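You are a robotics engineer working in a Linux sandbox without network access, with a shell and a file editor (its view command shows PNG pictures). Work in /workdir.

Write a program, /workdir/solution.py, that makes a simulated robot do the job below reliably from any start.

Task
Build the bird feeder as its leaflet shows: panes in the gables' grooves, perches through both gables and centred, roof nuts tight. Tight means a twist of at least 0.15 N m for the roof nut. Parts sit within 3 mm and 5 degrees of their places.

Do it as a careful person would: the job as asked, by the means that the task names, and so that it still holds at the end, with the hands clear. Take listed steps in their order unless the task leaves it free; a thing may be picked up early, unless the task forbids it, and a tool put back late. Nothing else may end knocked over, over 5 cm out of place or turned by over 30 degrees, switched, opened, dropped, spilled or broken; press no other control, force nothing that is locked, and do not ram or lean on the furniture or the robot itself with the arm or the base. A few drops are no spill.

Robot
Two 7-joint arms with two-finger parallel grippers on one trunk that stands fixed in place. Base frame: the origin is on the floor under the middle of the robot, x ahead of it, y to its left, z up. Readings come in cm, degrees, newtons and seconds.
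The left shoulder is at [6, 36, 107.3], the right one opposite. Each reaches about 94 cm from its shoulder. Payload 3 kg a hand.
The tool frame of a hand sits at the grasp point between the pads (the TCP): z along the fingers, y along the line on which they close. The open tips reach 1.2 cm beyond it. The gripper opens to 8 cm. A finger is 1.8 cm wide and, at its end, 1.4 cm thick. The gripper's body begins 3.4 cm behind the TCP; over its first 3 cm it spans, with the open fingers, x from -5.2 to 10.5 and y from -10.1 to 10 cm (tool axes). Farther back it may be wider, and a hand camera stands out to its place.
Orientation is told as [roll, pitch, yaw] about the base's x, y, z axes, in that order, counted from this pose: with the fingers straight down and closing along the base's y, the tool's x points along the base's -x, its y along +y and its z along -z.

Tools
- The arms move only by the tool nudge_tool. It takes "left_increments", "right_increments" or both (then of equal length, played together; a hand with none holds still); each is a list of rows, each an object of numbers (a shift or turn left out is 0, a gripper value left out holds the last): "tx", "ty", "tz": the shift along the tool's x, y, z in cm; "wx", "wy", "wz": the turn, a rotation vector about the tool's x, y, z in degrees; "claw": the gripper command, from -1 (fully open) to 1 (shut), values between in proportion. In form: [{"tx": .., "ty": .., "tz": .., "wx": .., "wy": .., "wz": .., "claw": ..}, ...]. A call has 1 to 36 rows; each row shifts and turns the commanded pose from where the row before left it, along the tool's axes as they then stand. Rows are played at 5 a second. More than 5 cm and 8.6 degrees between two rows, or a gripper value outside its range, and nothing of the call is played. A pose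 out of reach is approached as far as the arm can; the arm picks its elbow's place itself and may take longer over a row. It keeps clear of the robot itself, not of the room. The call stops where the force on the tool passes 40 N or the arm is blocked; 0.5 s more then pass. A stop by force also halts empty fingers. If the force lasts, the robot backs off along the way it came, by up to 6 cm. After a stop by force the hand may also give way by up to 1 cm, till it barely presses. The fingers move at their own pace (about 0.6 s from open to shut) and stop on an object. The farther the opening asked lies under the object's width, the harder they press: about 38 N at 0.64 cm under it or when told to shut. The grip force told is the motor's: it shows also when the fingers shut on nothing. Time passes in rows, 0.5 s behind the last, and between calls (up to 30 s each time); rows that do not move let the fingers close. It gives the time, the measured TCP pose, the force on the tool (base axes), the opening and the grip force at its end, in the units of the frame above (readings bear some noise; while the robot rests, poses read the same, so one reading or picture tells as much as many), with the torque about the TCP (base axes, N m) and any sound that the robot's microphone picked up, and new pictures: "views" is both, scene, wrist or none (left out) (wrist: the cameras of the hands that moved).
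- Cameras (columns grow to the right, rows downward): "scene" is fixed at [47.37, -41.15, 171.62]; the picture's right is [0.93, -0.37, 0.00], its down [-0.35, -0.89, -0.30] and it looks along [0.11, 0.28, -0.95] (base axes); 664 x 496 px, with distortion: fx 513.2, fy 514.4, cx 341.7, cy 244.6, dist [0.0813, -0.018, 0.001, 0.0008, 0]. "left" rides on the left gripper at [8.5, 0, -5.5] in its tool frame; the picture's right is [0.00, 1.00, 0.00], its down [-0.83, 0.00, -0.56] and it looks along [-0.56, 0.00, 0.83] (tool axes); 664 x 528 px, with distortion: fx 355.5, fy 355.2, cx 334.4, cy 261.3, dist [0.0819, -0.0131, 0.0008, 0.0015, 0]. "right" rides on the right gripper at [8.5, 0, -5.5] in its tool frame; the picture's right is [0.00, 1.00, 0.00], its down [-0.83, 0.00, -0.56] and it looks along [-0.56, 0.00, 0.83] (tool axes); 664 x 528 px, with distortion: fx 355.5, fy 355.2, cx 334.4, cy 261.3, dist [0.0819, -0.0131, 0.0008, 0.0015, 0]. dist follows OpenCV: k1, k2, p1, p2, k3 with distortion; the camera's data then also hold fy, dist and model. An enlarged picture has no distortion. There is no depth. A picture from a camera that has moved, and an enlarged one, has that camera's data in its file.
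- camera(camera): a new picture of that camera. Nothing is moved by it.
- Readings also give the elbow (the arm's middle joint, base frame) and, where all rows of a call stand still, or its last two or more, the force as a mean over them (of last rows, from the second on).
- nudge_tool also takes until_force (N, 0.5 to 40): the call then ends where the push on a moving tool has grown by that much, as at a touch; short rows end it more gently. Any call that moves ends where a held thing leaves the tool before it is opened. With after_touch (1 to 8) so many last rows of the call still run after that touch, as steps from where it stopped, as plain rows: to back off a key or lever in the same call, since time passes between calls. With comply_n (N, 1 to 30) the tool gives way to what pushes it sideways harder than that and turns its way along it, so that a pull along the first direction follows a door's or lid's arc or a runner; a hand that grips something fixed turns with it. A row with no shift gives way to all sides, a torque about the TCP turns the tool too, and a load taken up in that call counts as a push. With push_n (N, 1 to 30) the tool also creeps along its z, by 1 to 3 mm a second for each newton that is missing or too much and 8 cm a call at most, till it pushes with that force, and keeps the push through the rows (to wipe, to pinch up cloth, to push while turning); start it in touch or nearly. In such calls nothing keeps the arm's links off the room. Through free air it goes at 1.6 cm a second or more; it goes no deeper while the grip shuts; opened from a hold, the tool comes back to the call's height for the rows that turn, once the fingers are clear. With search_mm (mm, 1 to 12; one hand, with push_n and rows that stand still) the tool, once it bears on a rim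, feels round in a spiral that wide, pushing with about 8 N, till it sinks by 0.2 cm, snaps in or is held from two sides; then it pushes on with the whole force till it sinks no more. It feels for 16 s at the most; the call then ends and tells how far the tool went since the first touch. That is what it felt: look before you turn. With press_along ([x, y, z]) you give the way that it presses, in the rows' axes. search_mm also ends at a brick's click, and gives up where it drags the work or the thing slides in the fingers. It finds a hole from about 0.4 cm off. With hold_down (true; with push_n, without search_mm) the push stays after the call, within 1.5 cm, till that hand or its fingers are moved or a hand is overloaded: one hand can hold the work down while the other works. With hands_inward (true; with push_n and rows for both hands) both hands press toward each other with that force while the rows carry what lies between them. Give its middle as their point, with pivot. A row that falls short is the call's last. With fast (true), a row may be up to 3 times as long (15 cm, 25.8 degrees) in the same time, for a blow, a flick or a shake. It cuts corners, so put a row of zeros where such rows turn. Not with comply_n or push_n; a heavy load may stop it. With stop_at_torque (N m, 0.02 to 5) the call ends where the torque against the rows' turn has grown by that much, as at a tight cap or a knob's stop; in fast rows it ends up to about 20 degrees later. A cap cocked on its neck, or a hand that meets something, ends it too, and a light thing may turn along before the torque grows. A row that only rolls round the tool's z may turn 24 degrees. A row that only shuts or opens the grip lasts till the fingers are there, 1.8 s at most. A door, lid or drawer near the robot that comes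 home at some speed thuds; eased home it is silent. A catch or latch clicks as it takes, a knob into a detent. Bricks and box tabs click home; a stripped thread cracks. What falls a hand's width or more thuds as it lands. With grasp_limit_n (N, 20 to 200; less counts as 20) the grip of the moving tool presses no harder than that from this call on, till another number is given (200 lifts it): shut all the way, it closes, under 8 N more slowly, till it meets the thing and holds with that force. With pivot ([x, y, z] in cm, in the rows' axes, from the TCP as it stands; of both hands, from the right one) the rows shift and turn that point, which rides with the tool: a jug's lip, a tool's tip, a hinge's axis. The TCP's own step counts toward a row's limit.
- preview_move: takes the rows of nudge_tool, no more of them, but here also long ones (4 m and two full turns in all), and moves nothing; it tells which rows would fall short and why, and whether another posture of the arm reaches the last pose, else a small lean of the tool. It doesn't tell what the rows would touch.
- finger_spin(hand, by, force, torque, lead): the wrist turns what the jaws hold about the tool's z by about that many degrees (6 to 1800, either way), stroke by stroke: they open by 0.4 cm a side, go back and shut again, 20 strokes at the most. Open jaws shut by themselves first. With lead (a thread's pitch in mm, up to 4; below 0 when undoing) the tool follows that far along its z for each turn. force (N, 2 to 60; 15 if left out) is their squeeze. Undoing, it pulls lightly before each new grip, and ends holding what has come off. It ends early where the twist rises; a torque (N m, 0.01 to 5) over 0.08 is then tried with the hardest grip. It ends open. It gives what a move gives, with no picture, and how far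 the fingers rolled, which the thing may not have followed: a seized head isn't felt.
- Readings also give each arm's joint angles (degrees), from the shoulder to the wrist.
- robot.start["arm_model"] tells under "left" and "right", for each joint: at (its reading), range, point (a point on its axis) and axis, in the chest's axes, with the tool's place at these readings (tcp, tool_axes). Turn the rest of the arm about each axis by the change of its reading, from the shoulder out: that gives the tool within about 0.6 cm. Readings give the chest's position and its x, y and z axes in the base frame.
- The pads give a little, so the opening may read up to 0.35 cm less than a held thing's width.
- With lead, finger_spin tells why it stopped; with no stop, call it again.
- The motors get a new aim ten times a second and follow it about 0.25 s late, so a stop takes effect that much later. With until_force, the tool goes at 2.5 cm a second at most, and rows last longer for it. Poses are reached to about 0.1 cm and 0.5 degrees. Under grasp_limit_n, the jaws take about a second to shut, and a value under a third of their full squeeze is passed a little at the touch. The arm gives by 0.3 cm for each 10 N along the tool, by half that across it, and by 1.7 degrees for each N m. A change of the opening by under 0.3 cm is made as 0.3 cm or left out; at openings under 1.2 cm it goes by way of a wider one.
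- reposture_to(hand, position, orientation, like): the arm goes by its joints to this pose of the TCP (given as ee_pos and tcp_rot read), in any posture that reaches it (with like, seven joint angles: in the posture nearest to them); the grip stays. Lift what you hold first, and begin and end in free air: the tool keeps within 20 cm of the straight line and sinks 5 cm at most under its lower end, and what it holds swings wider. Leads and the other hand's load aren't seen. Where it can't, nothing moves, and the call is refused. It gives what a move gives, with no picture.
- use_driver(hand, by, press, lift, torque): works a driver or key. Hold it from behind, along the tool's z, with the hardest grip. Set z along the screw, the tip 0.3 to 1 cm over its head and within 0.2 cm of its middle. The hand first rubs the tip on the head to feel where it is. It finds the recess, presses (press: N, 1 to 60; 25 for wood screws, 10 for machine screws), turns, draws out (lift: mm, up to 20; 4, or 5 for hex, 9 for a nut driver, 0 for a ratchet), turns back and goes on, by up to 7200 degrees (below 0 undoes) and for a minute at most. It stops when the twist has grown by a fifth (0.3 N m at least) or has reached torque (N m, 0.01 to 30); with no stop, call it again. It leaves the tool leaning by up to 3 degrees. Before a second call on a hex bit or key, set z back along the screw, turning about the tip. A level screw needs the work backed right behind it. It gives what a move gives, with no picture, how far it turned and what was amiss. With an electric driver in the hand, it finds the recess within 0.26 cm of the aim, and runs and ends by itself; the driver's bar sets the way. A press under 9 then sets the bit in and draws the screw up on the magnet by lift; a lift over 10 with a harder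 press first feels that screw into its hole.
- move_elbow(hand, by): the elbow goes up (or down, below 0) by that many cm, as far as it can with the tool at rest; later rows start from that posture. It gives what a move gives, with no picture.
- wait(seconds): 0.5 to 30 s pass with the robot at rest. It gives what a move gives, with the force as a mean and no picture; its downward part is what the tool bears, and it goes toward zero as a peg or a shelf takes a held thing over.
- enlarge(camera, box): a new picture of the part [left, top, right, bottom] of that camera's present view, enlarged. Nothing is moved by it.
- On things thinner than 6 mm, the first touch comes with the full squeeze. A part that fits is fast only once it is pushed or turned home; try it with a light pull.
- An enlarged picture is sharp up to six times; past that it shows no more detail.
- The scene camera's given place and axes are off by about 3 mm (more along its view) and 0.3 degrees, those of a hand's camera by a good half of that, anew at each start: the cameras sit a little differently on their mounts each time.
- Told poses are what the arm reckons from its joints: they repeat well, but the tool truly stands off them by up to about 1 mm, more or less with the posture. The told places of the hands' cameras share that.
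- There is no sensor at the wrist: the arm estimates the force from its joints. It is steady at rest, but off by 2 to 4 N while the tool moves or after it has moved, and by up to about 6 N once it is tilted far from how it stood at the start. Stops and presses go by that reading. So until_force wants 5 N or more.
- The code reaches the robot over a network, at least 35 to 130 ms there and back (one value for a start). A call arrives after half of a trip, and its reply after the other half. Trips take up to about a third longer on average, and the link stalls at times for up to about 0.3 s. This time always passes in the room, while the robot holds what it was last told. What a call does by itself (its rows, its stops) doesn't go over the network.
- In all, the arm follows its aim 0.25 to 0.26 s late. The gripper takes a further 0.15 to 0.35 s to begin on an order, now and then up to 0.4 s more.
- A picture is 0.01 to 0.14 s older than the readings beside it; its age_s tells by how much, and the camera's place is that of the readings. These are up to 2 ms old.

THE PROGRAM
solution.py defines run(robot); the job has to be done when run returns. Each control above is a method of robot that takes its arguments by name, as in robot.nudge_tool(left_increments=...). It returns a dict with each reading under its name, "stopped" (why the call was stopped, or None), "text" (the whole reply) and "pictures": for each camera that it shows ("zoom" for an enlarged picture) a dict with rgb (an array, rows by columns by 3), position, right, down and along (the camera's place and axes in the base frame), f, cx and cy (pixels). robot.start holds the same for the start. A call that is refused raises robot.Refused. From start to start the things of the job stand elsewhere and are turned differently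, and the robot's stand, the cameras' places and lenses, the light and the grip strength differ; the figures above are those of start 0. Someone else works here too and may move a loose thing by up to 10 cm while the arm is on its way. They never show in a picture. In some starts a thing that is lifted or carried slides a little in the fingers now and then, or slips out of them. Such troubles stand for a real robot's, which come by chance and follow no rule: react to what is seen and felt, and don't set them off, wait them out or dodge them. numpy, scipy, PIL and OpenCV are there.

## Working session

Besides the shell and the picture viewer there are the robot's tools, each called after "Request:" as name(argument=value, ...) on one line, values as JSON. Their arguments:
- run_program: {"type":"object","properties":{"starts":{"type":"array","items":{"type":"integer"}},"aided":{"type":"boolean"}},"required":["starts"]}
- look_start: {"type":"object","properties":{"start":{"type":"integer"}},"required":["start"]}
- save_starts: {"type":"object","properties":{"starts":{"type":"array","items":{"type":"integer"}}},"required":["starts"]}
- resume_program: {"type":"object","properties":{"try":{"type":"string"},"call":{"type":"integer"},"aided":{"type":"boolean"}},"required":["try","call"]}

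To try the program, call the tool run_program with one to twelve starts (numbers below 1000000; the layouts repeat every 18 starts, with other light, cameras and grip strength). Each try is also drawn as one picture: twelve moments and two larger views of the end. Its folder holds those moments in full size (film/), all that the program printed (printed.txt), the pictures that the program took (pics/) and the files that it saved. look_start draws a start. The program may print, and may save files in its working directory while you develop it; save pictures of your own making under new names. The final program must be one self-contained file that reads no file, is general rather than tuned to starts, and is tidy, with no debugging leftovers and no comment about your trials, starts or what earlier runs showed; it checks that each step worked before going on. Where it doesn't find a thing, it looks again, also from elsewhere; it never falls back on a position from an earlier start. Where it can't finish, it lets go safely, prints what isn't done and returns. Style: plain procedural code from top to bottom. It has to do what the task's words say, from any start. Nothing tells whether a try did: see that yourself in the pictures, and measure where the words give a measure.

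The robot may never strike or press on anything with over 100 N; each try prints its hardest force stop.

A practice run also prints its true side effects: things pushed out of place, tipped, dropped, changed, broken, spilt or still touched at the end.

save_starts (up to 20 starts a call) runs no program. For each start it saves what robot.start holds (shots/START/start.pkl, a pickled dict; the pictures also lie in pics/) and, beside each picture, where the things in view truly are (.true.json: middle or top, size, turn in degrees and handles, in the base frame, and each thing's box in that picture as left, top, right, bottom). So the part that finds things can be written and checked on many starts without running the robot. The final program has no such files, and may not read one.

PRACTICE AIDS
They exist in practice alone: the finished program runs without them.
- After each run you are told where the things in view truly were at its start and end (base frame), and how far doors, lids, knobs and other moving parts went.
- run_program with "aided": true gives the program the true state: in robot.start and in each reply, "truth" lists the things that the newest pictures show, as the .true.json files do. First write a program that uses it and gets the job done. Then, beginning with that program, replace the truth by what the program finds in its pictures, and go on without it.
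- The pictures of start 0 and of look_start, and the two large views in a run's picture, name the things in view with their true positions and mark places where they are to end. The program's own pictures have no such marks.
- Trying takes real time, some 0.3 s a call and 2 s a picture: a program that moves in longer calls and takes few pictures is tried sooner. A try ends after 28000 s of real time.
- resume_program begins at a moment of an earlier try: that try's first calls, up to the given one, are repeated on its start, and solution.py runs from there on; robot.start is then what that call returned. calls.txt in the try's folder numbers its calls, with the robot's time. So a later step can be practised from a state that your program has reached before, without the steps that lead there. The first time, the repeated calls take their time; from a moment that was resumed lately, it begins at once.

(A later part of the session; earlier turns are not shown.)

```bash
cd /workdir; sed -n 781,1117p p/40_job.py; cat p/tail.py
```

```text
def centre_perch(name, pose):
    """Takes a perch that lies at this pose in one gable or both by its near end and slides it to the middle."""
    home, out = WORLD['floor'] @ frame(SEATED[name][:3, 3]), way_out(name)
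    grip = frame((-9.4, 0, 0), (0, -48, 0)) @ DOWN @ HALF_TURN
    offset = inv(home) @ pose
    askew = np.degrees(np.cross((1, 0, 0), offset[:3, 0] * np.sign(offset[0, 0])))
    if offset[0, 3] > 1.5:
        raise Trouble('the perch cannot be drawn back')
    goal, start = home @ grip, home @ frame(offset[:3, 3], askew) @ grip
    hand = min(HANDS, key=lambda hand: abs(goal[1, 3] - 36 * SIDE[hand]) + 99 * (posture(hand, start)[0] < 31))
    park(OTHER[hand])
    if apart(tool(hand), start)[0] > 12:
        park(hand)
        raise_elbow(hand)
    travel(hand, shifted(start, 5 * out), opening=0.9 + SLACK)
    glide(hand, start, 0.8, until_force=9)
    if shut_on(hand, 0.9):
        goal = goal @ inv(start) @ tool(hand)
        if offset[0, 3] < -3:
            glide(hand, shifted(goal, -offset[0, 3] * out), 0.3)
        glide(hand, goal, 0.3, until_force=12)
    let_go(hand)
    glide(hand, shifted(tool(hand), 6 * out))


def seat_around(name):
    """The seat in one of whose holes a loose perch still lies, if there is one."""
    for seat, *_ in part_of(name)['seats'] if kind_of(name) == 'perch' else ():
        holes = carry(inv(WORLD[name]) @ WORLD['floor'] @ seat, np.array([(-6.8, 0, 0), (6.8, 0, 0)]))
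        if np.all(np.abs(holes) < (9.7, 0.5, 0.5), axis=1).any():
            return raised(seat, -part_of(name)['sinks'])
    return None


def roll(hand, angle, step=22, **options):
    """Turns the hand about its fingers, clockwise as seen from above; tells whether it was stopped."""
    count = int(abs(angle) / step) + 1
    rows = [{'wz': float(angle / count)}] * count
    return bool(call('nudge_tool', **{f'{hand}_increments': rows}, **options)['stopped'])


def grip_anew(hand, pose):
    """Opens the fingers a little, turns back to the pose and shuts them on the nut again."""
    HELD.pop(hand, None)
    set_opening(hand, 3)
    roll(hand, wrap(lean_and_yaw(tool(hand))[1] - lean_and_yaw(pose)[1]))
    play(hand, [pose] * 2)
    if not shut_on(hand, 2.2):
        raise Trouble('the nut is not on its rod')


def upright(pose):
    return frame(pose[:3, 3], (0, 0, lean_and_yaw(pose)[1])) @ DOWN


def screw_on(hand, seat):
    """Runs the nut down most of its thread in strokes that keep the fingers off the hanger's loop."""
    play(hand, [before_seat(hand, seat, -depth) for depth in np.arange(0.28, 0.56, 0.04)], until_force=5)
    top = upright(before_seat(hand, seat, -THREAD_START))
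    for stroke in range(19):
        if stroke:
            grip_anew(hand, raised(top, -PITCH * stroke * STROKE / 360))
        roll(hand, STROKE, stop_at_torque=0.45)


def dragged(hand, name):
    """Whether the nut in the fingers has taken the feeder round with it."""
    poses, _, _ = fit([snapshot(hand, corners_of(feeder()), (0.02, 0.04))], [(feeder(), WORLD[name], (0.1, 0.1, 0.04, 0.1, 0.1, 10))])
    turned = yaw_of(inv(WORLD['floor']) @ poses['floor']) < -4
    if turned:
        WORLD.update(poses)
    return turned


def tighten(name):
    """Turns a nut until trial twists keep meeting the tight torque, or it drags the feeder, which takes more."""
    grip, _, width = PARTS['nut']['grips'][0]
    hand = nearest_hand(WORLD[name] @ grip @ frame(turn=[(0, 0, 0), (0, 0, STROKE)]))
    park(OTHER[hand])
    travel(hand, raised(WORLD[name] @ grip, 5), opening=width + SLACK)
    if not refine(hand, feeder()):
        raise Trouble('the feeder is not where it was')
    pose, met, tight = upright(WORLD[name] @ grip), [], False
    if glide(hand, pose, 0.8, until_force=9):
        raise Trouble('the hand met something on its way to the nut')
    while not tight and len(met) < 20:
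        grip_anew(hand, pose)
        met.append(roll(hand, 10, 8, stop_at_torque=TIGHT + 0.02))
        tight = dragged(hand, name)
        for _ in range(1 if met[-1] else 6):
            if not tight:
                roll(hand, 16, 9, stop_at_torque=0.45)
                tight = dragged(hand, name)
        tight = tight or sum(met[-5:]) > 3
    let_go(hand)
    glide(hand, raised(tool(hand), 5), 1.5)
    if not tight:
        raise Trouble('the nut does not get tight')


def insert(hand, seat):
    """Brings the held part into its seat and lets go of it."""
    name = HELD[hand][0]
    part = part_of(name)
    if kind_of(name) == 'perch':        # it lines up beyond the table's edge, so it comes by way of the feeder's side
        beside = before_seat(hand, shifted(seat, (0, 0.7 * seat[1, 3], 0)), 3)
        travel(hand, raised(beside, max(height_needed(hand, [beside]) - beside[2, 3], 0)), exactly=False)
    for _ in range(4):
        line_up(hand, seat)
        left = slide_home(hand, seat)
        expect_held(hand)
        if left < 0.17:
            break
        glide(hand, before_seat(hand, seat, part['entry'] + 1.2), 0.8)
    else:
        raise Trouble(f'the {kind_of(name)} does not go in')
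    if kind_of(name) == 'nut':
        screw_on(hand, seat)
    let_go(hand)
    SEATED[name] = raised(seat, -part.get('sinks', 0))
    WORLD[name] = WORLD['floor'] @ SEATED[name]
    if kind_of(name) == 'perch':
        glide(hand, shifted(tool(hand), 3 * way_out(name)), 0.8)
        centre_perch(name, shifted(WORLD[name], part['short'] * way_out(name)))
    else:
        glide(hand, within_reach(hand, raised(tool(hand), max(TABLE + 21 - reading(hand, 'ee_pos')[2], 4))), 1.5)


def plan_seat(name, ways):
    """The best of the ways to take a part for one of its free seats, with that seat; or None."""
    part = part_of(name)
    free = [seat for variants in part['seats'] for seat in variants
            if all(apart(seat, other)[0] > 2 or kind_of(taken) != kind_of(name) for taken, other in SEATED.items())]
    choice = plan(name, ways, [WORLD['floor'] @ seat for seat in free], way_out(name) * max(part['entry'], 12), part['short'])
    return choice and dict(choice, seat=free[choice['goal']])


def next_grip(name, giver, held, gap):
    """How the other hand could take a held part over: with a grip for its seat, or else by one of its ends."""
    fingers, body = carry(held, hand_points(gap, 1)), shape_of(name)['cloud']

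    def possible(options):
        ways = []
        for turn, grip, cost, width in options:
            pose, opening = turn @ grip, width + SLACK
            if abs(pose[:3, 2] @ held[:3, 2]) < 0.65 and clearance(pose, opening, body, -8 * pose[:3, 2]) > 0.3:
                room = clearance(pose, opening, fingers, -12 * pose[:3, 2])
                ways += [{'hand': OTHER[giver], 'take': pose, 'grip': grip, 'width': width, 'cost': cost + 4 * (3 - room)}] * int(room > 1.5)
        return ways

    ends = [(frame(), jaws, abs(point[2] - shape_of(name)['middle'][2]), width) for axis, width, point in part_of(name)['pinches']
            for jaws in around(axis, point, 90) if axis == 1 and jaws[0, 2] * point[0] < -4]
    choice = plan_seat(name, possible([(turn, *grip) for grip in part_of(name)['grips'] for turn in turns_of(name)]))
    return choice or min(possible(ends), key=lambda way: way['cost'], default=None)


def cost_with_hand_over(name, way):
    onward = next_grip(name, way['hand'], way['grip'], way['width'])
    return way['cost'] + (10 if not onward else 0 if 'seat' in onward else 2)


def meeting(giver, take):
    """The pose of a part, low over a free stretch of the table, at which both hands are at ease with it."""
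    name = HELD[giver][0]
    tools = {giver: inv(HELD[giver][1]), OTHER[giver]: take}
    between = Rotation.align_vectors([(0, 1, 0)], [tools['right'][:3, 2] - tools['left'][:3, 2]])[0].as_rotvec(degrees=True)
    turns = np.array([frame(turn=(roll, 0, yaw)) @ frame(turn=(0, pitch, 0)) for roll in (0, -15, 15) for yaw in (0, -25, 25)
                      for pitch in range(0, 360, 15)]) @ frame(turn=between) @ frame(-shape_of(name)['middle'])
    cells = GRID[::6, ::6][STATE['rim'][::6, ::6] > 9]
    poses = (frame(cells + (0, 0, 24))[:, None] @ turns).reshape(-1, 4, 4)
    points = obstacles([name])
    cost = np.repeat(np.maximum(12 - least(room_map(points[points[:, 2] > TABLE + 3.5]), frame(cells), np.zeros((1, 3))), 0), len(turns)) / 2
    for hand, grip in tools.items():
        fingers = (poses @ grip)[:, :3, 2]
        cost += strain(hand, poses @ grip) + strain(hand, poses @ grip @ frame((0, 0, -12)))
        cost += 20 * np.maximum(fingers[:, 2] + 0.7, 0) + 20 * np.maximum(fingers[:, 0], 0) + np.abs(poses[:, 1, 3]) / 15
    pose = poses[np.argmin(cost)]
    stands = [(hand, pose @ grip @ frame((0, 0, -back))) for hand, grip in tools.items() for back in (0, 6, 12)]
    return raised(pose, 2 + max(height_needed(hand, [stand]) - stand[2, 3] for hand, stand in stands))


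def look_at_held(hand):
    """Finds how a part that was pinched hangs in the fingers; gives by how much that differs from the thought."""
    name, thought = HELD[hand]
    pictures = [with_colours(snapshot(h, corners_of([name]) + RANDOM.normal(size=(len(corners_of([name])), 3)))) for h in HANDS]
    guesses = tool(hand) @ frame(*RANDOM.normal(size=(2, 3000, 3)) * np.array([[(0.5, 0.2, 0.4)], [(8, 20, 6)]])) @ thought
    WORLD.pop(name)
    WORLD[name], share = ranked_fits(name, pictures, [tool(hand) @ thought] + improved(name, pictures, guesses))[0]
    if share < 0.5:
        raise Trouble(f'the {kind_of(name)} is not seen in the hand')
    HELD[hand] = name, inv(tool(hand)) @ WORLD[name]
    return apart(inv(thought), inv(HELD[hand][1]))


def hand_over(giver, _):
    """Passes the held part to the other hand in the air, or else lays it down to be taken anew."""
    (name, grip), taker = HELD[giver], OTHER[giver]
    choice = next_grip(name, giver, inv(grip), reading(giver, 'finger_gap'))
    if not choice:
        lay_down(giver)
        raise Trouble(f'the {kind_of(name)} cannot be handed over')
    travel(giver, meeting(giver, choice['take']) @ inv(HELD[giver][1]))
    travel(taker, WORLD[name] @ choice['take'] @ frame((0, 0, -12)), opening=choice['width'] + SLACK)
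    expect_held(giver)
    distance, angle = look_at_held(giver)
    if distance > 0.7 or angle > 8:
        raise Trouble(f'the {kind_of(name)} hangs askew in the fingers')
    goal = WORLD[name] @ choice['take']
    stopped = glide(taker, goal @ frame((0, 0, -3.5))) or glide(taker, goal, 0.5, until_force=9)
    if stopped or apart(tool(taker), goal)[0] > 0.35 or not shut_on(taker, choice['width']):
        set_opening(taker, choice['width'] + SLACK)
        glide(taker, goal @ frame((0, 0, -12)))
        raise Trouble(f'the {taker} hand did not get hold of the {kind_of(name)}')
    let_go(giver)
    HELD[taker] = name, inv(choice['grip'])
    STATE['errand'] = (insert, taker, choice['seat']) if 'seat' in choice else (hand_over, taker, None)
    glide(giver, tool(giver) @ frame((0, 0, -12)))
    expect_held(taker)


def fetch(name):
    """Takes a part and brings it to a free seat; one that lies badly is first freed, set up or passed between the hands."""
    choice = plan_seat(name, usual_ways(name))
    at_least = AS_IT_LIES if kind_of(name) == 'nut' else UPRIGHT
    if not choice and name in SMALL + ['ramp'] and move_aside(name, WORLD['floor'], at_least):
        raise Trouble(f'the {kind_of(name)} had to be set up first')
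    if not choice:
        ways = other_ways(name) if kind_of(name) != 'nut' else []
        choice = plan_seat(name, [way for way in ways if way['cost'] < ways[0]['cost'] + 3])
        choice = choice or min(ways, key=lambda way: cost_with_hand_over(name, way), default=None)
        if (not ways or ways[0]['cost'] > 9) and drag(name):
            raise Trouble(f'the {kind_of(name)} had to be drawn out first')
    if not choice:
        raise Trouble(f'the {kind_of(name)} cannot be taken from where it lies')
    STATE['errand'] = (insert, choice['hand'], choice['seat']) if 'seat' in choice else (hand_over, choice['hand'], None)
    take(name, choice)
    finish_errand()


def check_seat(name):
    """Looks whether a part sits in its place; a perch that does not is centred, another part is to be taken out."""
    offset = off_seat(name)
    distance, angle = apart(frame(), offset)
    if distance < (0.17 if kind_of(name) == 'perch' else 0.25) and (angle < 4 or kind_of(name) in ('perch', 'nut')):
        return
    if kind_of(name) == 'perch':
        centre_perch(name, WORLD[name] @ frame((offset[0, 3], 0, 0)))
    elif kind_of(name) != 'nut':
        STORED[name] = 'floor', SEATED.pop(name) @ offset
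    raise Trouble(f'the {kind_of(name)} is {distance * 10:.0f} mm and {angle:.0f} degrees off its place')


def install(name):
    if name not in SEATED and seat_around(name) is not None:
        SEATED[name] = seat_around(name)
        pose, WORLD[name] = WORLD[name], WORLD['floor'] @ SEATED[name]
        if apart(pose, WORLD[name])[0] < 0.17:
            return
        centre_perch(name, pose)
    if name not in SEATED:
        for small in loose(name):
            if on_top(small):
                clear_away(small, WORLD['floor'])
            elif 'ramp' in SEATED and not fit_for_later(small, WORLD[small], WORLD['floor']):
                move_aside(small, WORLD['floor'], FOR_GOOD)
        fetch(name)
    if kind_of(name) == 'nut':
        tighten(name)
    check_seat(name)


def recover():
    """Opens the hands that hold nothing; one that has lost its part also backs away from it."""
    for hand in HANDS:
        slipped = hand in HELD and not holding(hand)
        if slipped:
            name = HELD.pop(hand)[0]
            lose(name)
            WORLD[name] = STATE['taken from']
        if hand not in HELD and reading(hand, 'finger_gap') < 7:
            set_opening(hand, min(reading(hand, 'finger_gap') + 1.2, 8))
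        if slipped:
            glide(hand, within_reach(hand, tool(hand) @ frame((0, 0, -7))))


def do(step, *arguments):
    """Does a step after a look over the table; after trouble it looks again and tries once more."""
    for tries_left in range(TRIES - 1, -1, -1):
        try:
            survey(arguments)
            finish_errand()
            return step(*arguments)
        except (Trouble, STATE['robot'].Refused) as trouble:
            print(f'{trouble}' + '; trying again' * bool(tries_left))
            recover()
    raise Trouble('giving up')


def calibrate_both():
    for hand in HANDS:
        calibrate(hand)


def withdraw():
    """Puts down what is still in a hand, if possible in its holder, and takes both hands away."""
    for hand, (name, _) in list(HELD.items()):
        holder, place = first_places().get(name, (None, None))
        with contextlib.suppress(Trouble, STATE['robot'].Refused):
            lay_down(hand, WORLD[holder] @ place @ turns_of(name) if holder else ())
    for hand in HANDS:
        with contextlib.suppress(Trouble, STATE['robot'].Refused):
            park(hand)


def assemble(steps):
    for index, name in enumerate(steps):
        try:
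            do(install, name)
        except Trouble:
            return steps[index:]
    return []


def run(robot):
    STATE.update(robot=robot, reading=dict(robot.start))
    STATE['clutter'] = np.array([(x, y, 91) for x in range(46, 92, 2) for y in range(-70, 30, 2)])
    STORED.update(first_places())
    try:
        do(set_up_floor)
        do(calibrate_both)
        left_over = assemble(STEPS + LAST_CHECKS)
    except Trouble:
        left_over = STEPS
    withdraw()
    print('Not done: ' + ', '.join(left_over) if left_over else 'The feeder is built.')


# ======== development only ========
import sys as _sys, pickle as _pk, time as _time, traceback as _tb
np.set_printoptions(precision=2, suppress=True, linewidth=220)
_N = {'fit': 0, 'call': 0}
_BRIEF = []
import builtins as _bi
def print(*a, **k):
    line = ' '.join(map(str, a))
    if 'stopped on its way' not in line and any(w in line for w in ('!', 'FIND', 'EXC', 'trying', 'giving', 'tight', 'cpu', 'not done', 'Not done')) and len(line) < 600: _bi.print(line[:200])
    with open('log.txt', 'a') as f: f.write(line + '\n')
def _t(): return f"[{STATE['reading']['t']:.0f}s c{_N['call']}]"
def _p(T): return f"{T[:3,3]} {rotation_of(T)}"
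def _wrap(name, after=None, before=None):
    f = globals()[name]
    def g(*a, **k):
        c = before(*a, **k) if before else None
        r = f(*a, **k)
        if after: after(r, c, *a, **k)
        return r
    globals()[name] = g
def _overlay(pic, names, poses, sways):
    im = np.zeros((528, 664, 3), np.uint8); h, w = pic['rgb'].shape[:2]; im[:h, :w] = pic['rgb'][:528, :664, ::-1]
    v = dict(pic, pose=pic['pose'] @ sways[pic['station']])
    for n in names:
        m = match_edges(v, n, poses, .08)
        if m:
            for u, ok in zip(project(v, m['edges'], inv(v['pose']) @ poses[n])[0], m['hit']):
                cv2.circle(im, (int(round(u[0])), int(round(u[1]))), 1, (0, 255, 0) if ok else (0, 0, 255), -1)
    return im
def _fit_after(r, c, pictures, bodies, start=None, reaches=None):
    poses, found, sways = r; st = WORLD if start is None else start
    if start is not None and 'hue' in pictures[0] and _N.get('quiet', 1): return
    _N['fit'] += 1
    print(_t(), f"  fit{_N['fit']}", ' | '.join(f"{b[0][0]} q{found[b[0][0]]:.2f} d{_p(inv(b[1]) @ poses[b[0][0]] @ inv(st[b[0][0]]) @ b[1])}" for b in bodies),
          'sway', *[f"{np.linalg.norm(s[:3,3]):.2f}/{np.linalg.norm(rotation_of(s)):.2f}" for s in sways.values()])
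    cv2.imwrite(f"fit{_N['fit']:03d}.jpg", np.hstack([_overlay(p, [n for b in bodies for n in b[0]], poses, sways) for p in pictures]))
    _pk.dump(([{k: v for k, v in p.items() if k not in ('smooth', 'hue', 'light')} for p in pictures], bodies, dict(st)), open(f"fit{_N['fit']:03d}.pkl", 'wb'))
def _call_after(r, c, control, **k):
    _N['call'] += 1
    _N['grip'] = max(_N.get('grip', 0), reading('left', 'grasp_force'), reading('right', 'grasp_force'))
    if 'truth' in r: _N['truth'] = r['truth']
    heard = [l for l in r['text'].split('\n') if 'heard' in l or 'short' in l or 'slip' in l]
    if k.get('stop_at_torque') and not heard:
        h = 'left' if 'left_increments' in k else 'right'
        _N['spin'] = _N.get('spin', '') + (('T' if r['stopped'] else '.') if k['stop_at_torque'] < 0.3 else ('S' if r['stopped'] else '-'))
    elif r.get('stopped') and k.get('until_force') == 9:
        h = 'left' if 'left_increments' in k else 'right'; g = [m[-1] for m in MISSED.values() if m]
        print(_t(), '  ! touch', reading(h, 'ee_pos'), 'F', reading(h, 'force'), 'M', reading(h, 'wrist_torque'), [(inv(x) @ tool(h))[:3, 3] for x in g])
    elif (r.get('stopped') and not k.get('until_force')) or heard and r.get('stopped'): print(_t(), '  !', str(r.get('stopped'))[:62], [h[-90:] for h in heard] or '', *[(reading(h, 'ee_pos'), reading(h, 'finger_gap'), HELD.get(h, '-')[0]) for h in HANDS if f'{h}_increments' in k])
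def _mark(label):
    def b(*a, **k):
        print(_t(), label, *[x for x in a if isinstance(x, str)])
    return b
def _dump(tag):
    _pk.dump(dict(STATE={k: v for k, v in STATE.items() if k not in ('robot', 'reading', 'errand')}, MOUNT=MOUNT, TINT=TINT, GAPS=GAPS, LOST=LOST, BEFORE={k: {a: b for a, b in v.items() if a not in ('smooth', 'changed')} for k, v in BEFORE.items() if tag.startswith('slip')}, WORLD=WORLD, SEATED=SEATED, HELD=HELD, STORED=STORED, call=_N['call'], step=_N.get('step', tag)), open(f"state_{tag.replace(' ','')}.pkl", 'wb'))
_wrap('raise_elbow', lambda r, c, h: abs(c[2]) > 30 and print(_t(), '  elbow', h, np.round(c), np.round(reading(h, 'joint angles'))), lambda h: reading(h, 'joint angles'))
_wrap('choose_site', None, lambda: _dump('site'))
def _checkpoint(step, *a):
    a = a or (step.__name__,)
    print(_t(), '==', *a); _N['step'] = a[0]
    _N.setdefault('done', []).append(a[0])
    if _N['done'].count(a[0]) == 1: _dump(a[0])
_wrap('fit', _fit_after); _wrap('call', _call_after)
def _find_after(r, c, g, pics):
    n = next(iter(g))
    if 1:
        print(_t(), 'FIND' if c is not None or not r or _N['call'] > 12 else 'first', n, None if c is None else c[:2, 3], '->', (WORLD[n][:2, 3], round(yaw_of(WORLD[n]))) if r else None)
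        if c is not None or not r or _N['call'] > 12 or n == 'bar': _pk.dump(([{k: v for k, v in p.items() if k not in ('smooth', 'hue', 'light')} for p in pics], g, dict(WORLD), c, {k: v for k, v in STATE.items() if k not in ('robot', 'reading', 'errand')}), open(f"find{_N['call']}_{n.replace(' ', '')}.pkl", 'wb'))
_wrap('find', _find_after, lambda g, p: WORLD.get(next(iter(g))))
def _still_after(r, c, g, *a):
    if 'top' in STATE: _N.setdefault('shares', {}).setdefault(kind_of(next(iter(g))), []).append(round(float(r[0]), 2))
_wrap('try_pose', _still_after)
_wrap('likely_poses', lambda r, c, g, p: print(_t(), '  cand', next(iter(g)), [(round(float(k), 2), q[:2, 3]) for k, q in r]))
_travel = travel
def travel(hand, goal, *a, **k):
    try: _travel(hand, goal, *a, **k)
    finally:
        d = apart(tool(hand), goal)
        if (d[0] > .6 or d[1] > 2.5) and (hand not in HELD or holding(hand)): print(_t(), '  ! off goal', hand, goal[:3, 3], *map(np.round, lean_and_yaw(goal)), 'by', np.array(d), 'joints', np.round(reading(hand, 'joint angles')), 'pred', np.round(posture(hand, goal))); print(STATE['reading']['text'][:500].replace('\n', ' ').ljust(600))
_wrap('choose_site', lambda r, c: print(_t(), 'site', _p(r)))
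_wrap('calibrate', lambda r, c, h: print(_t(), 'mount', h, _p(MOUNT[h])))
_wrap('shut_on', lambda r, c, h, *a: r or print(_t(), '  ! shut', reading(h, 'finger_gap'), GAPS[h]))
_wrap('take', lambda r, c, n, ch: print(_t(), '  took', n, 'gap', reading(ch['hand'], 'finger_gap'), reading(ch['hand'], 'grasp_force')),
      lambda n, ch: print(_t(), 'take', n, ch['hand'], f"cost {ch['cost']:.1f}", 'grip', ch['grip'][:3, 3], 'lean/yaw', *[np.round(x) for x in lean_and_yaw(WORLD[n] @ ch['take'])], 'stretch/q7', np.round(posture(ch['hand'], WORLD[n] @ ch['take']), 1)[[0, 2]]))
_wrap('put_down', lambda r, c, h, p: print(_t(), '  put', _p(p)))
_wrap('slide_home', lambda r, c, h, s: print(_t(), f'  slid: left {r:.2f}', 'F', reading(h, 'force'), 'off', (inv(WORLD['floor'] @ s) @ WORLD[HELD[h][0]])[:3, 3], 'q', np.round(reading(h, 'joint angles')), f"pred {posture(h, tool(h))[2]:.0f}"))
_wrap('off_seat', lambda r, c, n: print(_t(), '  seat', n, _p(r)))
_wrap('do', None, _checkpoint)
_wrap('dragged', lambda r, c, *a: _N.update(spin=_N.get('spin', '') + ('D%d' % (c - yaw_of(WORLD['floor'])) if r else '')), lambda *a: yaw_of(WORLD['floor']))
_wrap('tighten', lambda r, c, n: print(_t(), '  tight', _N.pop('spin').lstrip('-'), _N.get('grip')))
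_run = run
def run(robot):
    t0 = _time.process_time()
    try:
        _run(robot) if not _RESUME else _resume(robot)
    except Exception:
        print('EXC', [f'{f.name}:{f.lineno}' for f in _tb.extract_tb(_sys.exc_info()[2]) if f.name != 'g'], repr(_sys.exc_info()[1]))
    print('shares', _N.get('shares'))
    print('cpu', round(_time.process_time() - t0), 'end', _t())
def _resume(robot):
    d = _pk.loads(_RESUME)
    STATE.update(d['STATE'], robot=robot, reading=dict(d['start'], **robot.start)); _N['call'] = d['call']
    robot.start.setdefault('pictures', {}).update(d['start']['pictures'])
    for k in ('MOUNT', 'WORLD', 'SEATED', 'HELD', 'STORED', 'TINT', 'GAPS', 'LOST', 'BEFORE', 'MISSED'): globals()[k].update(d.get(k, {}))
    try: print('Not done', assemble(_STEPS or (STEPS[STEPS.index(d['step']):] + LAST_CHECKS)[:_COUNT]))
    finally: withdraw()
_RESUME = None
_COUNT = 99
_STEPS = None
_DROP = {}
_play = play
def play(hand, poses, opening=None, **options):
    name = HELD.get(hand, (None,))[0]
    if name in _DROP and _sys._getframe(1).f_code.co_name == 'travel':
        k = max(1, min(int(_DROP.pop(name) * min(len(poses) - 6, 27)), len(poses) - 4)); rows = []
        for before, after in zip([tool(hand)] + poses, poses[:k + 3]):
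            step = inv(before) @ after
            rows.append(dict(zip(('tx', 'ty', 'tz', 'wx', 'wy', 'wz'), map(float, np.concatenate([step[:3, 3], rotation_of(step)])))))
        rows[k]['claw'] = max(-1, 1 - (reading(hand, 'finger_gap') + 1.2) / 4)
        call('nudge_tool', **{f'{hand}_increments': rows}); call('wait', seconds=0.5)
        print(_t(), '! DROP', name, 'row', k, 'of', len(poses), 'at', reading(hand, 'ee_pos'))
        set_opening(hand, 0); GAPS[hand] = (0, 0)
        return True
    return _play(hand, poses, opening, **options)
def _slim(pics): return [{k: v for k, v in p.items() if k not in ('smooth', 'hue', 'light')} for p in pics]

def _recover_after(r, c):
    if set(LOST) - c: _dump(f"slip{_N['call']}")
_wrap('recover', _recover_after, lambda: set(LOST))
def _best_after(r, c, name, pictures, guesses):
    if not r: return
    _N['fit'] += 1; pose, share = r[0]; tag = f"best{_N['fit']:03d}"
    print(_t(), ' ', tag, name, f'share {share:.2f}', middle_of(name, pose)[:3, 3], 'z', pose[:3, 2], 'y', pose[:3, 1], f'low {lowest(name, pose):.2f}', 'others', np.array([s for _, s in r[1:]]))
    cv2.imwrite(tag + '.jpg', np.hstack([_overlay(p, [name], {**WORLD, name: pose}, {p['station']: np.eye(4)}) for p in pictures]))
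    _pk.dump((name, _slim(pictures), np.array(guesses), dict(WORLD), TINT), open(tag + '.pkl', 'wb'))
_wrap('ranked_fits', _best_after)
_wrap('next_grip', lambda r, c, *a: r and HELD and print(_t(), '  next grip', r['hand'], 'seat' in r, r['take'][:3, 3], r['take'][:3, 2], f"cost {r['cost']:.1f}"))
_wrap('meeting', lambda r, c, h, t: print(_t(), '  meeting', r[:3, 3], [(np.round(lean_and_yaw(p)[0]), round(lean_and_yaw(p)[1]), np.round(posture(x, p))) for x, p in ((h, r @ inv(HELD[h][1])), (OTHER[h], r @ t))]))
_wrap('look_at_held', lambda r, c, h: print(_t(), '  held off', np.array(r), 'gap', reading(h, 'finger_gap')))
_wrap('drag', lambda r, c, n: print(_t(), '! dragged', r, n, WORLD[n][:3, 3] - c[:3, 3]), lambda n: WORLD[n])
_wrap('other_ways', lambda r, c, n: print(_t(), '  other ways', n, len(r), f'{_time.process_time() - c:.1f}s'), lambda n: _time.process_time())

_wrap('centre_perch', None, lambda n, p: print(_t(), '  centre', n, _p(inv(WORLD[n]) @ p)))
_wrap('pushes_feeder', lambda r, c, *a: r and print(_t(), '! pushes feeder'))
```

```bash
cd /workdir; sed -n 1,140p runs/047_start101/log.txt | cut -c1-220
```

```text
[0s c0] == set_up_floor
[4s c4]   cand rack [(0.66, array([70., -1.])), (0.52, array([69., -2.])), (0.62, array([70., -3.])), (0.5, array([69.,  0.]))]
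[4s c4] first rack None -> (array([69.53, -1.2 ]), 2)
[4s c4]   cand rest [(0.7, array([ 61.5, -44. ])), (0.64, array([ 61.5, -45.5])), (0.62, array([ 62. , -41.5]))]
[4s c4] first rest None -> (array([ 61.47, -44.11]), 84)
[4s c4]   cand floor [(0.91, array([ 79., -21.])), (0.89, array([ 78., -22.])), (0.86, array([ 80., -20.])), (0.9, array([ 79., -19.]))]
[4s c4] first floor None -> (array([ 79.13, -21.33]), 68)
[4s c4]   cand roof [(0.83, array([ 80., -46.])), (0.82, array([ 80., -48.])), (0.83, array([ 80., -44.])), (0.85, array([ 79., -45.]))]
[4s c4] first roof None -> (array([ 80.59, -46.  ]), 85)
[4s c4]   cand ramp [(0.77, array([ 69., -43.])), (0.69, array([ 69. , -44.5])), (0.59, array([ 69. , -41.5])), (0.72, array([ 67.5, -43. ]))]
[4s c4] first ramp None -> (array([ 68.76, -42.94]), -90)
[4s c4]   cand bar [(0.67, array([ 61. , -15.5])), (0.66, array([ 61., -14.])), (0.68, array([ 59.5, -15.5])), (0.62, array([ 62.5, -15.5]))]
[4s c4] first bar None -> (array([ 60.55, -15.33]), 3)
[4s c4]   cand nut 1 [(0.7, array([ 59.5, -20. ])), (0.52, array([ 58.5, -26. ]))]
[4s c4] first nut 1 None -> (array([ 59.69, -20.02]), -34)
[4s c4]   cand nut 2 [(0.54, array([ 58.5, -26. ])), (0.25, array([ 59.5, -20. ]))]
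[4s c4] FIND nut 2 None -> None
[32s c7]   cand nut 2 [(0.79, array([ 58.5, -26. ])), (0.32, array([ 59.5, -20. ]))]
[32s c7] first nut 2 None -> (array([ 58.64, -25.91]), 0)
[32s c7] site [ 63. -17.  74.] [0. 0. 0.]
[32s c7]   other ways bar 27 5.0s
[32s c7] take bar right cost 2.4 grip [0.  0.  2.4] lean/yaw [-0.  0.  0.] 93.0 stretch/q7 [ 50.5 -72.4]
[45s c9]   fit1 bar q1.00 d[ 0.07 -0.11 -0.  ] [ 0.    0.01 -0.18] sway 0.07/0.02
[58s c16]   took bar gap 2.64 27.0
[70s c21]   fit2 bar q1.00 d[-0.01 -0.04 -0.  ] [0.   0.01 0.6 ] sway 0.05/0.04
[70s c21]   put [63. 11. 74.] [0. 0. 0.]
[70s c21]   other ways nut 1 38 0.8s
[70s c21] take nut 1 right cost 0.4 grip [0.  0.  1.9] lean/yaw [ 0. -0.  0.] -14.0 stretch/q7 [48.3 30.3]
[78s c23]   fit3 nut 1 q0.87 d[-0.03  0.11 -0.  ] [ 0.   -0.    0.03] sway 0.02/0.02
[91s c30]   took nut 1 gap 2.08 26.9
[100s c35]   fit4 nut 1 q0.89 d[0.03 0.03 0.  ] [ 0.   -0.    0.06] sway 0.01/0.02
[100s c35]   put [ 57. -31.  74.] [  0.   0. -20.]
[100s c35] take floor right cost 0.5 grip [ 4.4  0.  14.3] lean/yaw [-0.  0.  0.] 158.0 stretch/q7 [  63.5 -149.7]
[109s c37]   fit5 floor q0.98 d[-0.12  0.01  0.  ] [-0.03 -0.01 -0.01] sway 0.02/0.11
[122s c44]   took floor gap 0.59 26.6
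[134s c49]   fit6 floor q0.99 d[-0.08  0.06 -0.  ] [-0.05  0.04  0.95] sway 0.05/0.26
[134s c49]   put [ 63. -17.  74.] [  0.   0. 180.]
[134s c49] == calibrate_both
[168s c63]   fit7 floor q0.58 d[-0.29 -0.33 -0.01] [-0.15  0.17  0.06] sway 0.32/0.18
the floor is not where it was put; trying again
[207s c77]   fit8 floor q0.57 d[-0.29 -0.37 -0.01] [-0.09 -0.1  -0.14] sway 0.38/0.51
the floor is not where it was put; trying again
[245s c91]   fit9 floor q0.58 d[-0.35 -0.34 -0.01] [-0.09  0.17  0.26] sway 0.33/0.17
the floor is not where it was put; trying again
[283s c105]   fit10 floor q0.59 d[-0.3  -0.35 -0.01] [-0.02  0.04 -0.16] sway 0.36/0.35
the floor is not where it was put; trying again
[297s c110]   cand nut 2 [(0.72, array([ 58.5, -26. ])), (0.49, array([ 57., -31.]))]
[297s c110]   best011 nut 2 share 0.84 [ 59.   -25.95  74.95] z [-0.01 -0.    1.  ] y [-0.95 -0.32 -0.01] low -0.01 others [0.   0.51 0.5  0.51 0.51 0.49 0.   0.   0.   0.  ]
[322s c117]   best012 nut 2 share 0.90 [ 58.83 -25.96  74.94] z [-0.01  0.    1.  ] y [-0.95 -0.32 -0.01] low -0.01 others [0.88 0.89 0.89]
[322s c117]   best013 nut 2 share 0.89 [ 58.79 -25.97  74.95] z [-0.  0.  1.] y [0.95 0.32 0.  ] low -0.01 others [0.89 0.88 0.64 0.65 0.63 0.39 0.4  0.38 0.41 0.36 0.37 0.39 0.35 0.35 0.36 0.36 0.41 0.35 0.35 0.34 0.33 
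[322s c117] FIND nut 2 [ 58.89 -26.03] -> (array([ 58.79, -25.98]), -71)
[367s c126]   fit14 floor q0.56 d[ 0.34 -0.43 -0.01] [-0.1  0.1 -0.1] sway 0.33/0.35
the floor is not where it was put; trying again
[380s c129]   elbow left [-6. 20. 38. 85. -6. 89. 32.] [24. 16.  1. 85.  5. 90. 25.]
[383s c132]   cand nut 2 [(0.62, array([ 58.5, -26. ])), (0.49, array([ 57., -31.]))]
[383s c132]   best015 nut 2 share 0.86 [ 58.9  -26.05  74.94] z [-0.01 -0.    1.  ] y [ 0.61 -0.79  0.01] low -0.01 others [0.84 0.58 0.5  0.51 0.47 0.5  0.   0.   0.   0.  ]
[409s c139]   best016 nut 2 share 0.88 [ 58.77 -25.95  74.93] z [-0.01  0.    1.  ] y [ 0.29 -0.96  0.  ] low -0.02 others [0.88 0.87 0.86]
[409s c139]   best017 nut 2 share 0.88 [ 58.77 -25.95  74.93] z [-0.01  0.    1.  ] y [ 0.29 -0.96  0.  ] low -0.03 others [0.88 0.89 0.67 0.67 0.67 0.44 0.4  0.41 0.37 0.36 0.39 0.39 0.38 0.34 0.36 0.34 0.36 0.34 0.34 0
[409s c139] FIND nut 2 [ 58.79 -25.98] -> (array([ 58.78, -25.97]), -163)
[453s c148]   fit18 floor q0.58 d[-0.4  -0.43 -0.01] [-0.16  0.1   0.17] sway 0.33/0.20
the floor is not where it was put; trying again
[491s c162]   fit19 floor q0.58 d[ 0.35 -0.33 -0.01] [-0.11  0.07  0.06] sway 0.34/0.16
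the floor is not where it was put; trying again
[528s c176]   fit20 floor q0.57 d[-0.43 -0.32 -0.01] [-0.12  0.07 -0.28] sway 0.33/0.49
the floor is not where it was put; trying again
[565s c190]   fit21 floor q0.61 d[-0.57 -0.39 -0.01] [-0.04  0.23  0.25] sway 0.36/0.15
[565s c190] mount left [-0.05  0.21 -0.28] [ 0.09  0.1  -0.06]
[592s c199]   fit22 floor q0.93 d[0.41 0.4  0.  ] [-0.01 -0.14 -0.16] sway 0.08/0.23
[592s c199] mount right [-0.04 -0.06 -0.01] [-0.19  0.02 -0.12]
[592s c199] == ramp
[608s c202]   elbow left [-103.  -32.  111.   84.   32.   96.    8.] [24. 16.  3. 85.  4. 89. 25.]
[615s c205]   elbow right [-106.  -34.   88.   99.   29.   94.  -23.] [ -0.   4.   0. 101.   0.  87.  -0.]
[615s c206] take ramp right cost 4.1 grip [-1.45  0.    1.65] lean/yaw [-0. -0. -0.] 90.0 stretch/q7 [ 55.6 -97.9]
[627s c209]   fit23 ramp q1.00 d[ 0.13  0.03 -0.01] [-0.01  0.01 -0.18] sway 0.01/0.00
[640s c216]   took ramp gap 3.29 26.6
[650s c220]   fit24 ramp q0.90 d[ 0.01  0.   -0.02] [ 0.06 -0.24  0.27] | floor q0.95 d[ 0.07  0.06 -0.02] [-0.02  0.11  0.05] sway 0.01/0.02 0.17/0.18
[650s c220]   fit25 ramp q0.90 d[ 0.01  0.   -0.02] [ 0.11 -0.25  0.3 ] | floor q0.95 d[ 0.07  0.06 -0.02] [-0.02  0.11  0.05] sway 0.01/0.02 0.17/0.18
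[671s c224]   slid: left -0.17 F [0.4, -0.5, 1.0] off [-0.03 -0.01  6.62] q [  -4.   32.   23.  112.  -20.   39. -150.] pred -163
[680s c229]   fit26 floor q0.71 d[-0.08  0.03  0.01] [ 0.05 -0.07  0.08] sway 0.11/0.08 0.25/0.20
[680s c229]   fit27 ramp q0.88 d[-0.05 -0.    0.01] [-0.12  0.01  0.09] | floor q0.94 d[-0.01  0.03 -0.  ] [-0.01  0.01  0.01] sway 0.07/0.09 0.18/0.24
[680s c229]   seat ramp [-0.06  0.03  0.02] [-0.13  0.02  0.08]
[680s c229] == fence 1
[691s c233]   cand nut 2 [(0.55, array([ 57., -31.])), (0.62, array([ 58.5, -26. ]))]
[691s c233]   best028 nut 2 share 0.80 [ 59.15 -26.05  74.91] z [-0.01 -0.01  1.  ] y [ 0.29 -0.96 -0.01] low -0.05 others [0.84 0.6  0.6  0.57 0.52 0.51 0.   0.   0.   0.  ]
[717s c240]   best029 nut 2 share 0.91 [ 58.79 -25.99  74.97] z [-0.  0.  1.] y [-0.24  0.97 -0.  ] low 0.01 others [0.9  0.89 0.88]
[717s c240]   best030 nut 2 share 0.91 [ 58.79 -25.99  74.97] z [-0.01  0.    1.  ] y [ 0.24 -0.97  0.  ] low 0.02 others [0.91 0.9  0.64 0.64 0.63 0.41 0.42 0.37 0.4  0.39 0.4  0.39 0.36 0.37 0.36 0.33 0.35 0.32 0.36 0.
[717s c240] FIND nut 2 [ 59.45 -26.04] -> (array([ 58.79, -26.  ]), -166)
[717s c240]   other ways nut 2 24 0.6s
[717s c240] take nut 2 right cost 0.3 grip [0.  0.  1.9] lean/yaw [-0. -0. -0.] -66.0 stretch/q7 [46.1 76.6]
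[750s c242]   fit31 nut 2 q0.89 d[0.06 0.03 0.01] [-0.01 -0.   -0.02] sway 0.00/0.00
[762s c248]   took nut 2 gap 2.08 26.8
[772s c253]   fit32 nut 2 q0.92 d[-0.02  0.01  0.01] [-0.01 -0.    0.02] sway 0.00/0.00
[772s c253]   put [ 70. -33.  74.] [  0.   0. -80.]
[772s c253] take fence 1 right cost 5.3 grip [0.  0.  3.8] lean/yaw [0. 0. 0.] 92.0 stretch/q7 [ 53.8 -58. ]
[782s c256]   fit33 fence 1 q0.80 d[-0.47 -0.11 -0.01] [ 0.    0.03 -0.2 ] sway 0.00/0.01
[792s c261]   took fence 1 gap 0.53 27.0
[803s c265]   fit34 fence 1 q0.96 d[0.04 0.   0.01] [ 0.2   0.23 -0.01] | floor q0.97 d[ 0.03 -0.01 -0.04] [0.02 0.07 0.08] sway 0.01/0.02 0.15/0.21
[812s c269]   slid: left 0.02 F [1.7, -1.0, 2.2] off [ 0.07 -0.    0.02] q [ -2.  35.  15. 117. -17.  30.  24.] pred 13
[822s c274]   fit35 floor q0.71 d[-0.03  0.03  0.  ] [-0.06 -0.05  0.01] sway 0.07/0.10 0.19/0.29
[822s c274]   fit36 fence 1 q1.00 d[0.03 0.   0.  ] [0.51 0.02 0.06] | floor q0.96 d[-0.02 -0.   -0.  ] [-0.    0.01  0.01] sway 0.08/0.11 0.10/0.23
[822s c274]   seat fence 1 [0.05 0.01 0.01] [0.52 0.01 0.05]
[822s c274] == fence 2
[831s c276]   elbow left [ 68.  24. -53.  84.  22.  93.  14.] [25. 16.  1. 85.  5. 89. 25.]
[836s c279] take fence 2 right cost 5.9 grip [0.  0.  3.8] lean/yaw [0. 0. 0.] 92.0 stretch/q7 [ 57.3 -59.9]
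[849s c282]   fit37 fence 2 q0.99 d[-0.44 -0.11 -0.02] [-0.    0.07 -0.07] sway 0.01/0.01
[859s c287]   took fence 2 gap 0.53 26.7
[869s c291]   fit38 fence 2 q0.97 d[-0.01  0.03 -0.1 ] [ 0.15  0.3  -0.01] | floor q0.95 d[ 0.11  0.05 -0.02] [-0.02  0.14  0.03] sway 0.01/0.02 0.13/0.18
[879s c295]   slid: left 0.04 F [-0.6, -0.5, 2.1] off [0.02 0.03 0.04] q [  6.  39.  17. 111. -19.  33.  33.] pred 21
[889s c300]   fit39 floor q0.73 d[-0.02 -0.06  0.01] [0.05 0.   0.04] sway 0.17/0.04 0.20/0.15
[889s c300]   fit40 fence 2 q0.99 d[ 0.01 -0.   -0.02] [ 0.05 -0.01  0.18] | floor q0.92 d[-0.02  0.   -0.  ] [-0.    0.    0.06] sway 0.09/0.09 0.13/0.19
[889s c300]   seat fence 2 [ 0.03 -0.01 -0.01] [ 0.05 -0.02  0.11]
[889s c300] == gable 1
[900s c304] take gable 1 right cost 2.0 grip [-3.9  0.   9.2] lean/yaw [-0.  0.  0.] 92.0 stretch/q7 [ 67.8 -67.8]
[914s c307]   fit41 gable 1 q0.97 d[-0.1  -0.08 -0.01] [-0.01  0.01 -0.29] sway 0.00/0.00
[925s c313]   took gable 1 gap 1.18 26.7
[934s c317]   fit42 gable 1 q0.96 d[-0.05  0.03  0.08] [-0.05  0.26 -0.05] | floor q0.89 d[ 0.09  0.05 -0.03] [ 0.07  0.11 -0.06] sway 0.01/0.03 0.23/0.21
[944s c321]   slid: left 0.04 F [0.8, 0.1, 1.9] off [-0.01 -0.06  0.04] q [-17.  42.  34. 101. -31.  46. -59.] pred -78
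[951s c326]   fit43 floor q0.76 d[ 0.02 -0.14 -0.  ] [-0.09  0.05 -0.15] sway 0.13/0.08 0.18/0.23
[951s c326]   fit44 gable 1 q0.89 d[-0.    0.01  0.  ] [ 0.05  0.11 -0.02] | floor q0.91 d[-0.02  0.02 -0.  ] [-0.01 -0.    0.17] sway 0.07/0.06 0.07/0.13
[951s c326]   seat gable 1 [-0.04 -0.01  0.  ] [ 0.05  0.11 -0.19]
[951s c326] == gable 2
[961s c328]   elbow left [ 64.  22. -47.  85.  19.  92.  16.] [25. 16.  1. 85.  5. 89. 25.]
[968s c331]   elbow right [-48.   6.  50. 101.  -4.  87.   3.] [ -4.   4.   4. 101.  -0.  87.   0.]
[968s c332] take gable 2 right cost 13.4 grip [-3.9  0.   9.2] lean/yaw [30.  1.  0.] -88.0 stretch/q7 [70.8 89.2]
[981s c335]   fit45 gable 2 q0.91 d[-0.07 -0.12  0.02] [ 0.01 -0.   -0.14] sway 0.01/0.00
[989s c339]   took gable 2 gap 1.18 27.5
[1004s c344]   fit46 gable 2 q0.88 d[-0.    0.06  0.12] [-0.15  0.19 -0.1 ] | floor q0.84 d[ 0.05  0.03 -0.02] [-0.07  0.04 -0.01] sway 0.02/0.01 0.19/0.18
[1004s c344]   fit47 gable 2 q0.89 d[-0.    0.08  0.13] [-0.16  0.27 -0.15] | floor q0.84 d[ 0.03  0.03 -0.02] [-0.06  0.05 -0.  ] sway 0.01/0.01 0.19/0.17
[1015s c348]   slid: left -0.03 F [-0.7, -2.6, 5.3] off [ 0.03 -0.03 -0.01] q [ 21.  29.  11. 113. -36.  60. -35.] pred -38
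[1023s c353]   fit48 floor q0.73 d[-0.02 -0.16 -0.01] [-0.03  0.07 -0.09] sway 0.18/0.07 0.24/0.21
[1023s c353]   fit49 gable 2 q0.73 d[ 0.02 -0.01  0.01] [-0.05 -0.13  0.04] | floor q0.85 d[-0.02 -0.01 -0.  ] [0.   0.   0.05] sway 0.06/0.09 0.05/0.15
[1023s c353]   seat gable 2 [0.01 0.01 0.01] [-0.05 -0.13 -0.01]
[1023s c353] == pane 1
[1035s c357] take pane 1 right cost 1.1 grip [0.  0.  6.4] lean/yaw [0. 0. 0.] 92.0 stretch/q7 [ 60.9 -61.8]
[1048s c360]   fit50 pane 1 q0.76 d[-0.54  0.05  0.04] [0.   0.07 0.06] sway 0.02/0.01
[1059s c365]   took pane 1 gap 0.25 26.6
[1069s c369]   fit51 pane 1 q0.67 d[-0.41  0.01  0.04] [0.49 0.28 0.01] | floor q0.62 d[-0.07  0.02 -0.03] [-0.01  0.05 -0.09] sway 0.01/0.01 0.10/0.20
[1069s c369]   fit52 pane 1 q0.69 d[-0.42  0.02  0.05] [ 0.56  0.28 -0.01] | floor q0.62 d[-0.06  0.02 -0.03] [-0.01  0.06 -0.08] sway 0.00/0.01 0.10/0.19
[1077s c374]   fit53 pane 1 q0.70 d[ 0.04 -0.01  0.  ] [-0.01  0.17  0.  ] | floor q0.64 d[-0.07  0.03 -0.01] [-0.14  0.05  0.25] sway 0.01/0.03 0.15/0.09
[1077s c374]   fit54 pane 1 q0.68 d[ 0.04  0.01 -0.01] [-2.67  0.18  0.11] | floor q0.65 d[-0.08  0.03 -0.01] [-0.17  0.05  0.27] sway 0.01/0.04 0.17/0.11
```

View /workdir/runs/047_start101/fit007.jpg

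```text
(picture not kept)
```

```bash
cd /workdir; grep -h "mount" -B1 runs/04[0-7]_start*/log.txt | cut -c1-150 | head -90; cat off.py
```

```text
[299s c89]   fit13 floor q0.94 d[ 0.03 -0.04 -0.  ] [0.06 0.07 0.03] sway 0.11/0.17
[299s c89] mount left [-0.03  0.01  0.11] [-0.09  0.14  0.05]
[326s c98]   fit14 floor q0.96 d[ 0.02  0.1  -0.  ] [ 0.09 -0.03 -0.26] sway 0.18/0.28
[326s c98] mount right [-0.11  0.07  0.11] [ 0.15 -0.06  0.23]
--
[443s c147]   fit21 floor q0.93 d[-0.05 -0.01 -0.01] [ 0.08 -0.1   0.04] sway 0.32/0.18
[443s c147] mount left [-0.03 -0.14 -0.28] [ 0.17 -0.07  0.  ]
[469s c156]   fit22 floor q0.97 d[0.03 0.   0.02] [-0.05 -0.03 -0.07] sway 0.24/0.08
[469s c156] mount right [-0.13 -0.07  0.18] [-0.02 -0.03  0.08]
--
[238s c83]   fit11 floor q0.93 d[ 0.12 -0.16 -0.01] [-0.03 -0.1  -0.21] sway 0.45/0.19
[238s c83] mount left [-0.15  0.19 -0.37] [ 0.09 -0.03  0.16]
[265s c92]   fit12 floor q0.97 d[-0.02  0.1  -0.01] [0.05 0.08 0.41] sway 0.22/0.31
[265s c92] mount right [-0.11  0.07 -0.17] [-0.29  0.08 -0.06]
--
[436s c152]   fit21 floor q0.93 d[0.1  0.06 0.01] [-0.06  0.   -0.11] sway 0.23/0.33
[436s c152] mount left [0.06 0.02 0.22] [-0.02 -0.04  0.33]
[463s c161]   fit22 floor q0.92 d[ 0.   -0.16 -0.  ] [-0.2  -0.1  -0.16] sway 0.09/0.30
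[463s c161] mount right [ 0.07  0.06 -0.04] [ 0.12 -0.22  0.17]
--
[195s c59]   fit7 floor q0.93 d[-0.07  0.11  0.01] [0.08 0.13 0.11] sway 0.13/0.11
[195s c59] mount left [-0.04 -0.09 -0.09] [-0.04 -0.02  0.11]
[222s c68]   fit8 floor q0.96 d[ 0.12 -0.15  0.  ] [-0.08 -0.26 -0.04] sway 0.12/0.21
[222s c68] mount right [ 0.02 -0.02 -0.12] [ 0.04  0.19 -0.09]
--
[159s c50]   fit5 floor q0.94 d[ 0.23  0.   -0.  ] [-0.02  0.05  0.03] sway 0.34/0.11
[159s c50] mount left [ 0.2   0.09 -0.26] [-0.1  -0.01  0.01]
[186s c59]   fit6 floor q0.96 d[ 0.02  0.   -0.01] [-0.04 -0.01  0.06] sway 0.66/0.18
[186s c59] mount right [-0.23 -0.   -0.62] [0.18 0.03 0.04]
--
[231s c72]   fit9 floor q0.94 d[0.12 0.14 0.  ] [ 0.01  0.04 -0.28] sway 0.47/0.38
[231s c72] mount left [0.14 0.23 0.39] [ 0.11 -0.33  0.15]
[258s c81]   fit10 floor q0.96 d[ 0.01  0.01 -0.01] [ 0.01 -0.03  0.28] sway 0.13/0.12
[258s c81] mount right [0.12 0.02 0.02] [-0.02  0.09 -0.07]
--
[137s c47]   fit5 floor q0.93 d[ 0.04  0.27 -0.01] [ 0.04 -0.02  0.04] sway 0.13/0.36
[137s c47] mount left [-0.11 -0.01 -0.07] [-0.15  0.32  0.04]
[164s c56]   fit6 floor q0.95 d[ 0.02 -0.03 -0.  ] [-0.05 -0.02  0.01] sway 0.34/0.06
[164s c56] mount right [-0.17  0.1   0.27] [-0.01 -0.05  0.03]
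--
[162s c56]   fit7 floor q0.95 d[ 0.08 -0.04 -0.  ] [-0.03  0.01 -0.05] sway 0.20/0.22
[162s c56] mount left [-0.03  0.09  0.17] [-0.18 -0.11  0.07]
[188s c65]   fit8 floor q0.98 d[-0.01  0.03  0.  ] [-0.06 -0.03 -0.01] sway 0.34/0.06
[188s c65] mount right [ 0.02 -0.09  0.33] [ 0.05  0.03 -0.  ]
--
[565s c190]   fit21 floor q0.61 d[-0.57 -0.39 -0.01] [-0.04  0.23  0.25] sway 0.36/0.15
[565s c190] mount left [-0.05  0.21 -0.28] [ 0.09  0.1  -0.06]
[592s c199]   fit22 floor q0.93 d[0.41 0.4  0.  ] [-0.01 -0.14 -0.16] sway 0.08/0.23
[592s c199] mount right [-0.04 -0.06 -0.01] [-0.19  0.02 -0.12]
--
[122s c46]   fit5 floor q0.93 d[ 0.13 -0.01 -0.01] [ 0.02 -0.   -0.07] sway 0.23/0.07
[122s c46] mount left [-0.01  0.16  0.17] [-0.07 -0.01 -0.02]
[148s c55]   fit6 floor q0.94 d[-0.02  0.08 -0.  ] [-0.   -0.04  0.01] sway 0.09/0.17
[148s c55] mount right [-0.07  0.04  0.04] [0.05 0.12 0.11]
--
[158s c56]   fit7 floor q0.93 d[ 0.16  0.05 -0.01] [-0.04 -0.01  0.29] sway 0.22/0.25
[158s c56] mount left [ 0.09  0.   -0.2 ] [-0.19  0.02 -0.15]
[185s c65]   fit8 floor q0.97 d[-0.07  0.02  0.01] [-0.02 -0.14 -0.15] sway 0.33/0.17
[185s c65] mount right [-0.05  0.06  0.32] [-0.16 -0.04 -0.04]
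--
[160s c57]   fit7 floor q0.93 d[ 0.04 -0.01  0.  ] [ 0.06 -0.02  0.07] sway 0.52/0.11
[160s c57] mount left [-0.05  0.15  0.49] [ 0.09 -0.04 -0.05]
[187s c66]   fit8 floor q0.95 d[ 0.03 -0.   -0.  ] [ 0.02  0.02 -0.22] sway 0.23/0.20
[187s c66] mount right [-0.02 -0.09 -0.21] [-0.09  0.17  0.06]
--
[169s c59]   fit6 floor q0.89 d[-0.1  -0.01  0.  ] [0.13 0.04 0.09] sway 0.32/0.06
[169s c59] mount left [-0.31 -0.06 -0.07] [-0.04 -0.04 -0.02]
[196s c68]   fit7 floor q0.93 d[-0.05 -0.03 -0.  ] [-0.04  0.05 -0.28] sway 0.23/0.30
[196s c68] mount right [ 0.17 -0.02  0.15] [ 0.18 -0.13  0.2 ]
# offline helper: load a state checkpoint into core
import pickle, numpy as np, importlib, core
from core import *
np.set_printoptions(precision=2, suppress=True, linewidth=200)
def load(path):
    d=pickle.load(open(path,'rb')); st=pickle.load(open('/workdir/shots/0/start.pkl','rb'))
    STATE.clear();STATE.update(d['STATE'],reading=st)
    for k in ('MOUNT','WORLD','SEATED','HELD','STORED','TINT','GAPS','LOST','BEFORE'):
        getattr(core,k).clear(); getattr(core,k).update(d.get(k,{}))
    return d
def load_fit(path):
    pics,bodies,start=pickle.load(open(path,'rb'))
    for p in pics: p['smooth']=cv2.GaussianBlur(p['rgb'].astype(np.float32),(0,0),0.9)
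    return pics,bodies,start
def load_drop(path):
    d=load(path)
    for k in ('before','after'):
        for p in d[k]: p['smooth']=cv2.GaussianBlur(p['rgb'].astype(np.float32),(0,0),0.9)
        d[k]=[with_colours(dict(p,hand=p['station'][0])) for p in d[k]]
    return d
```

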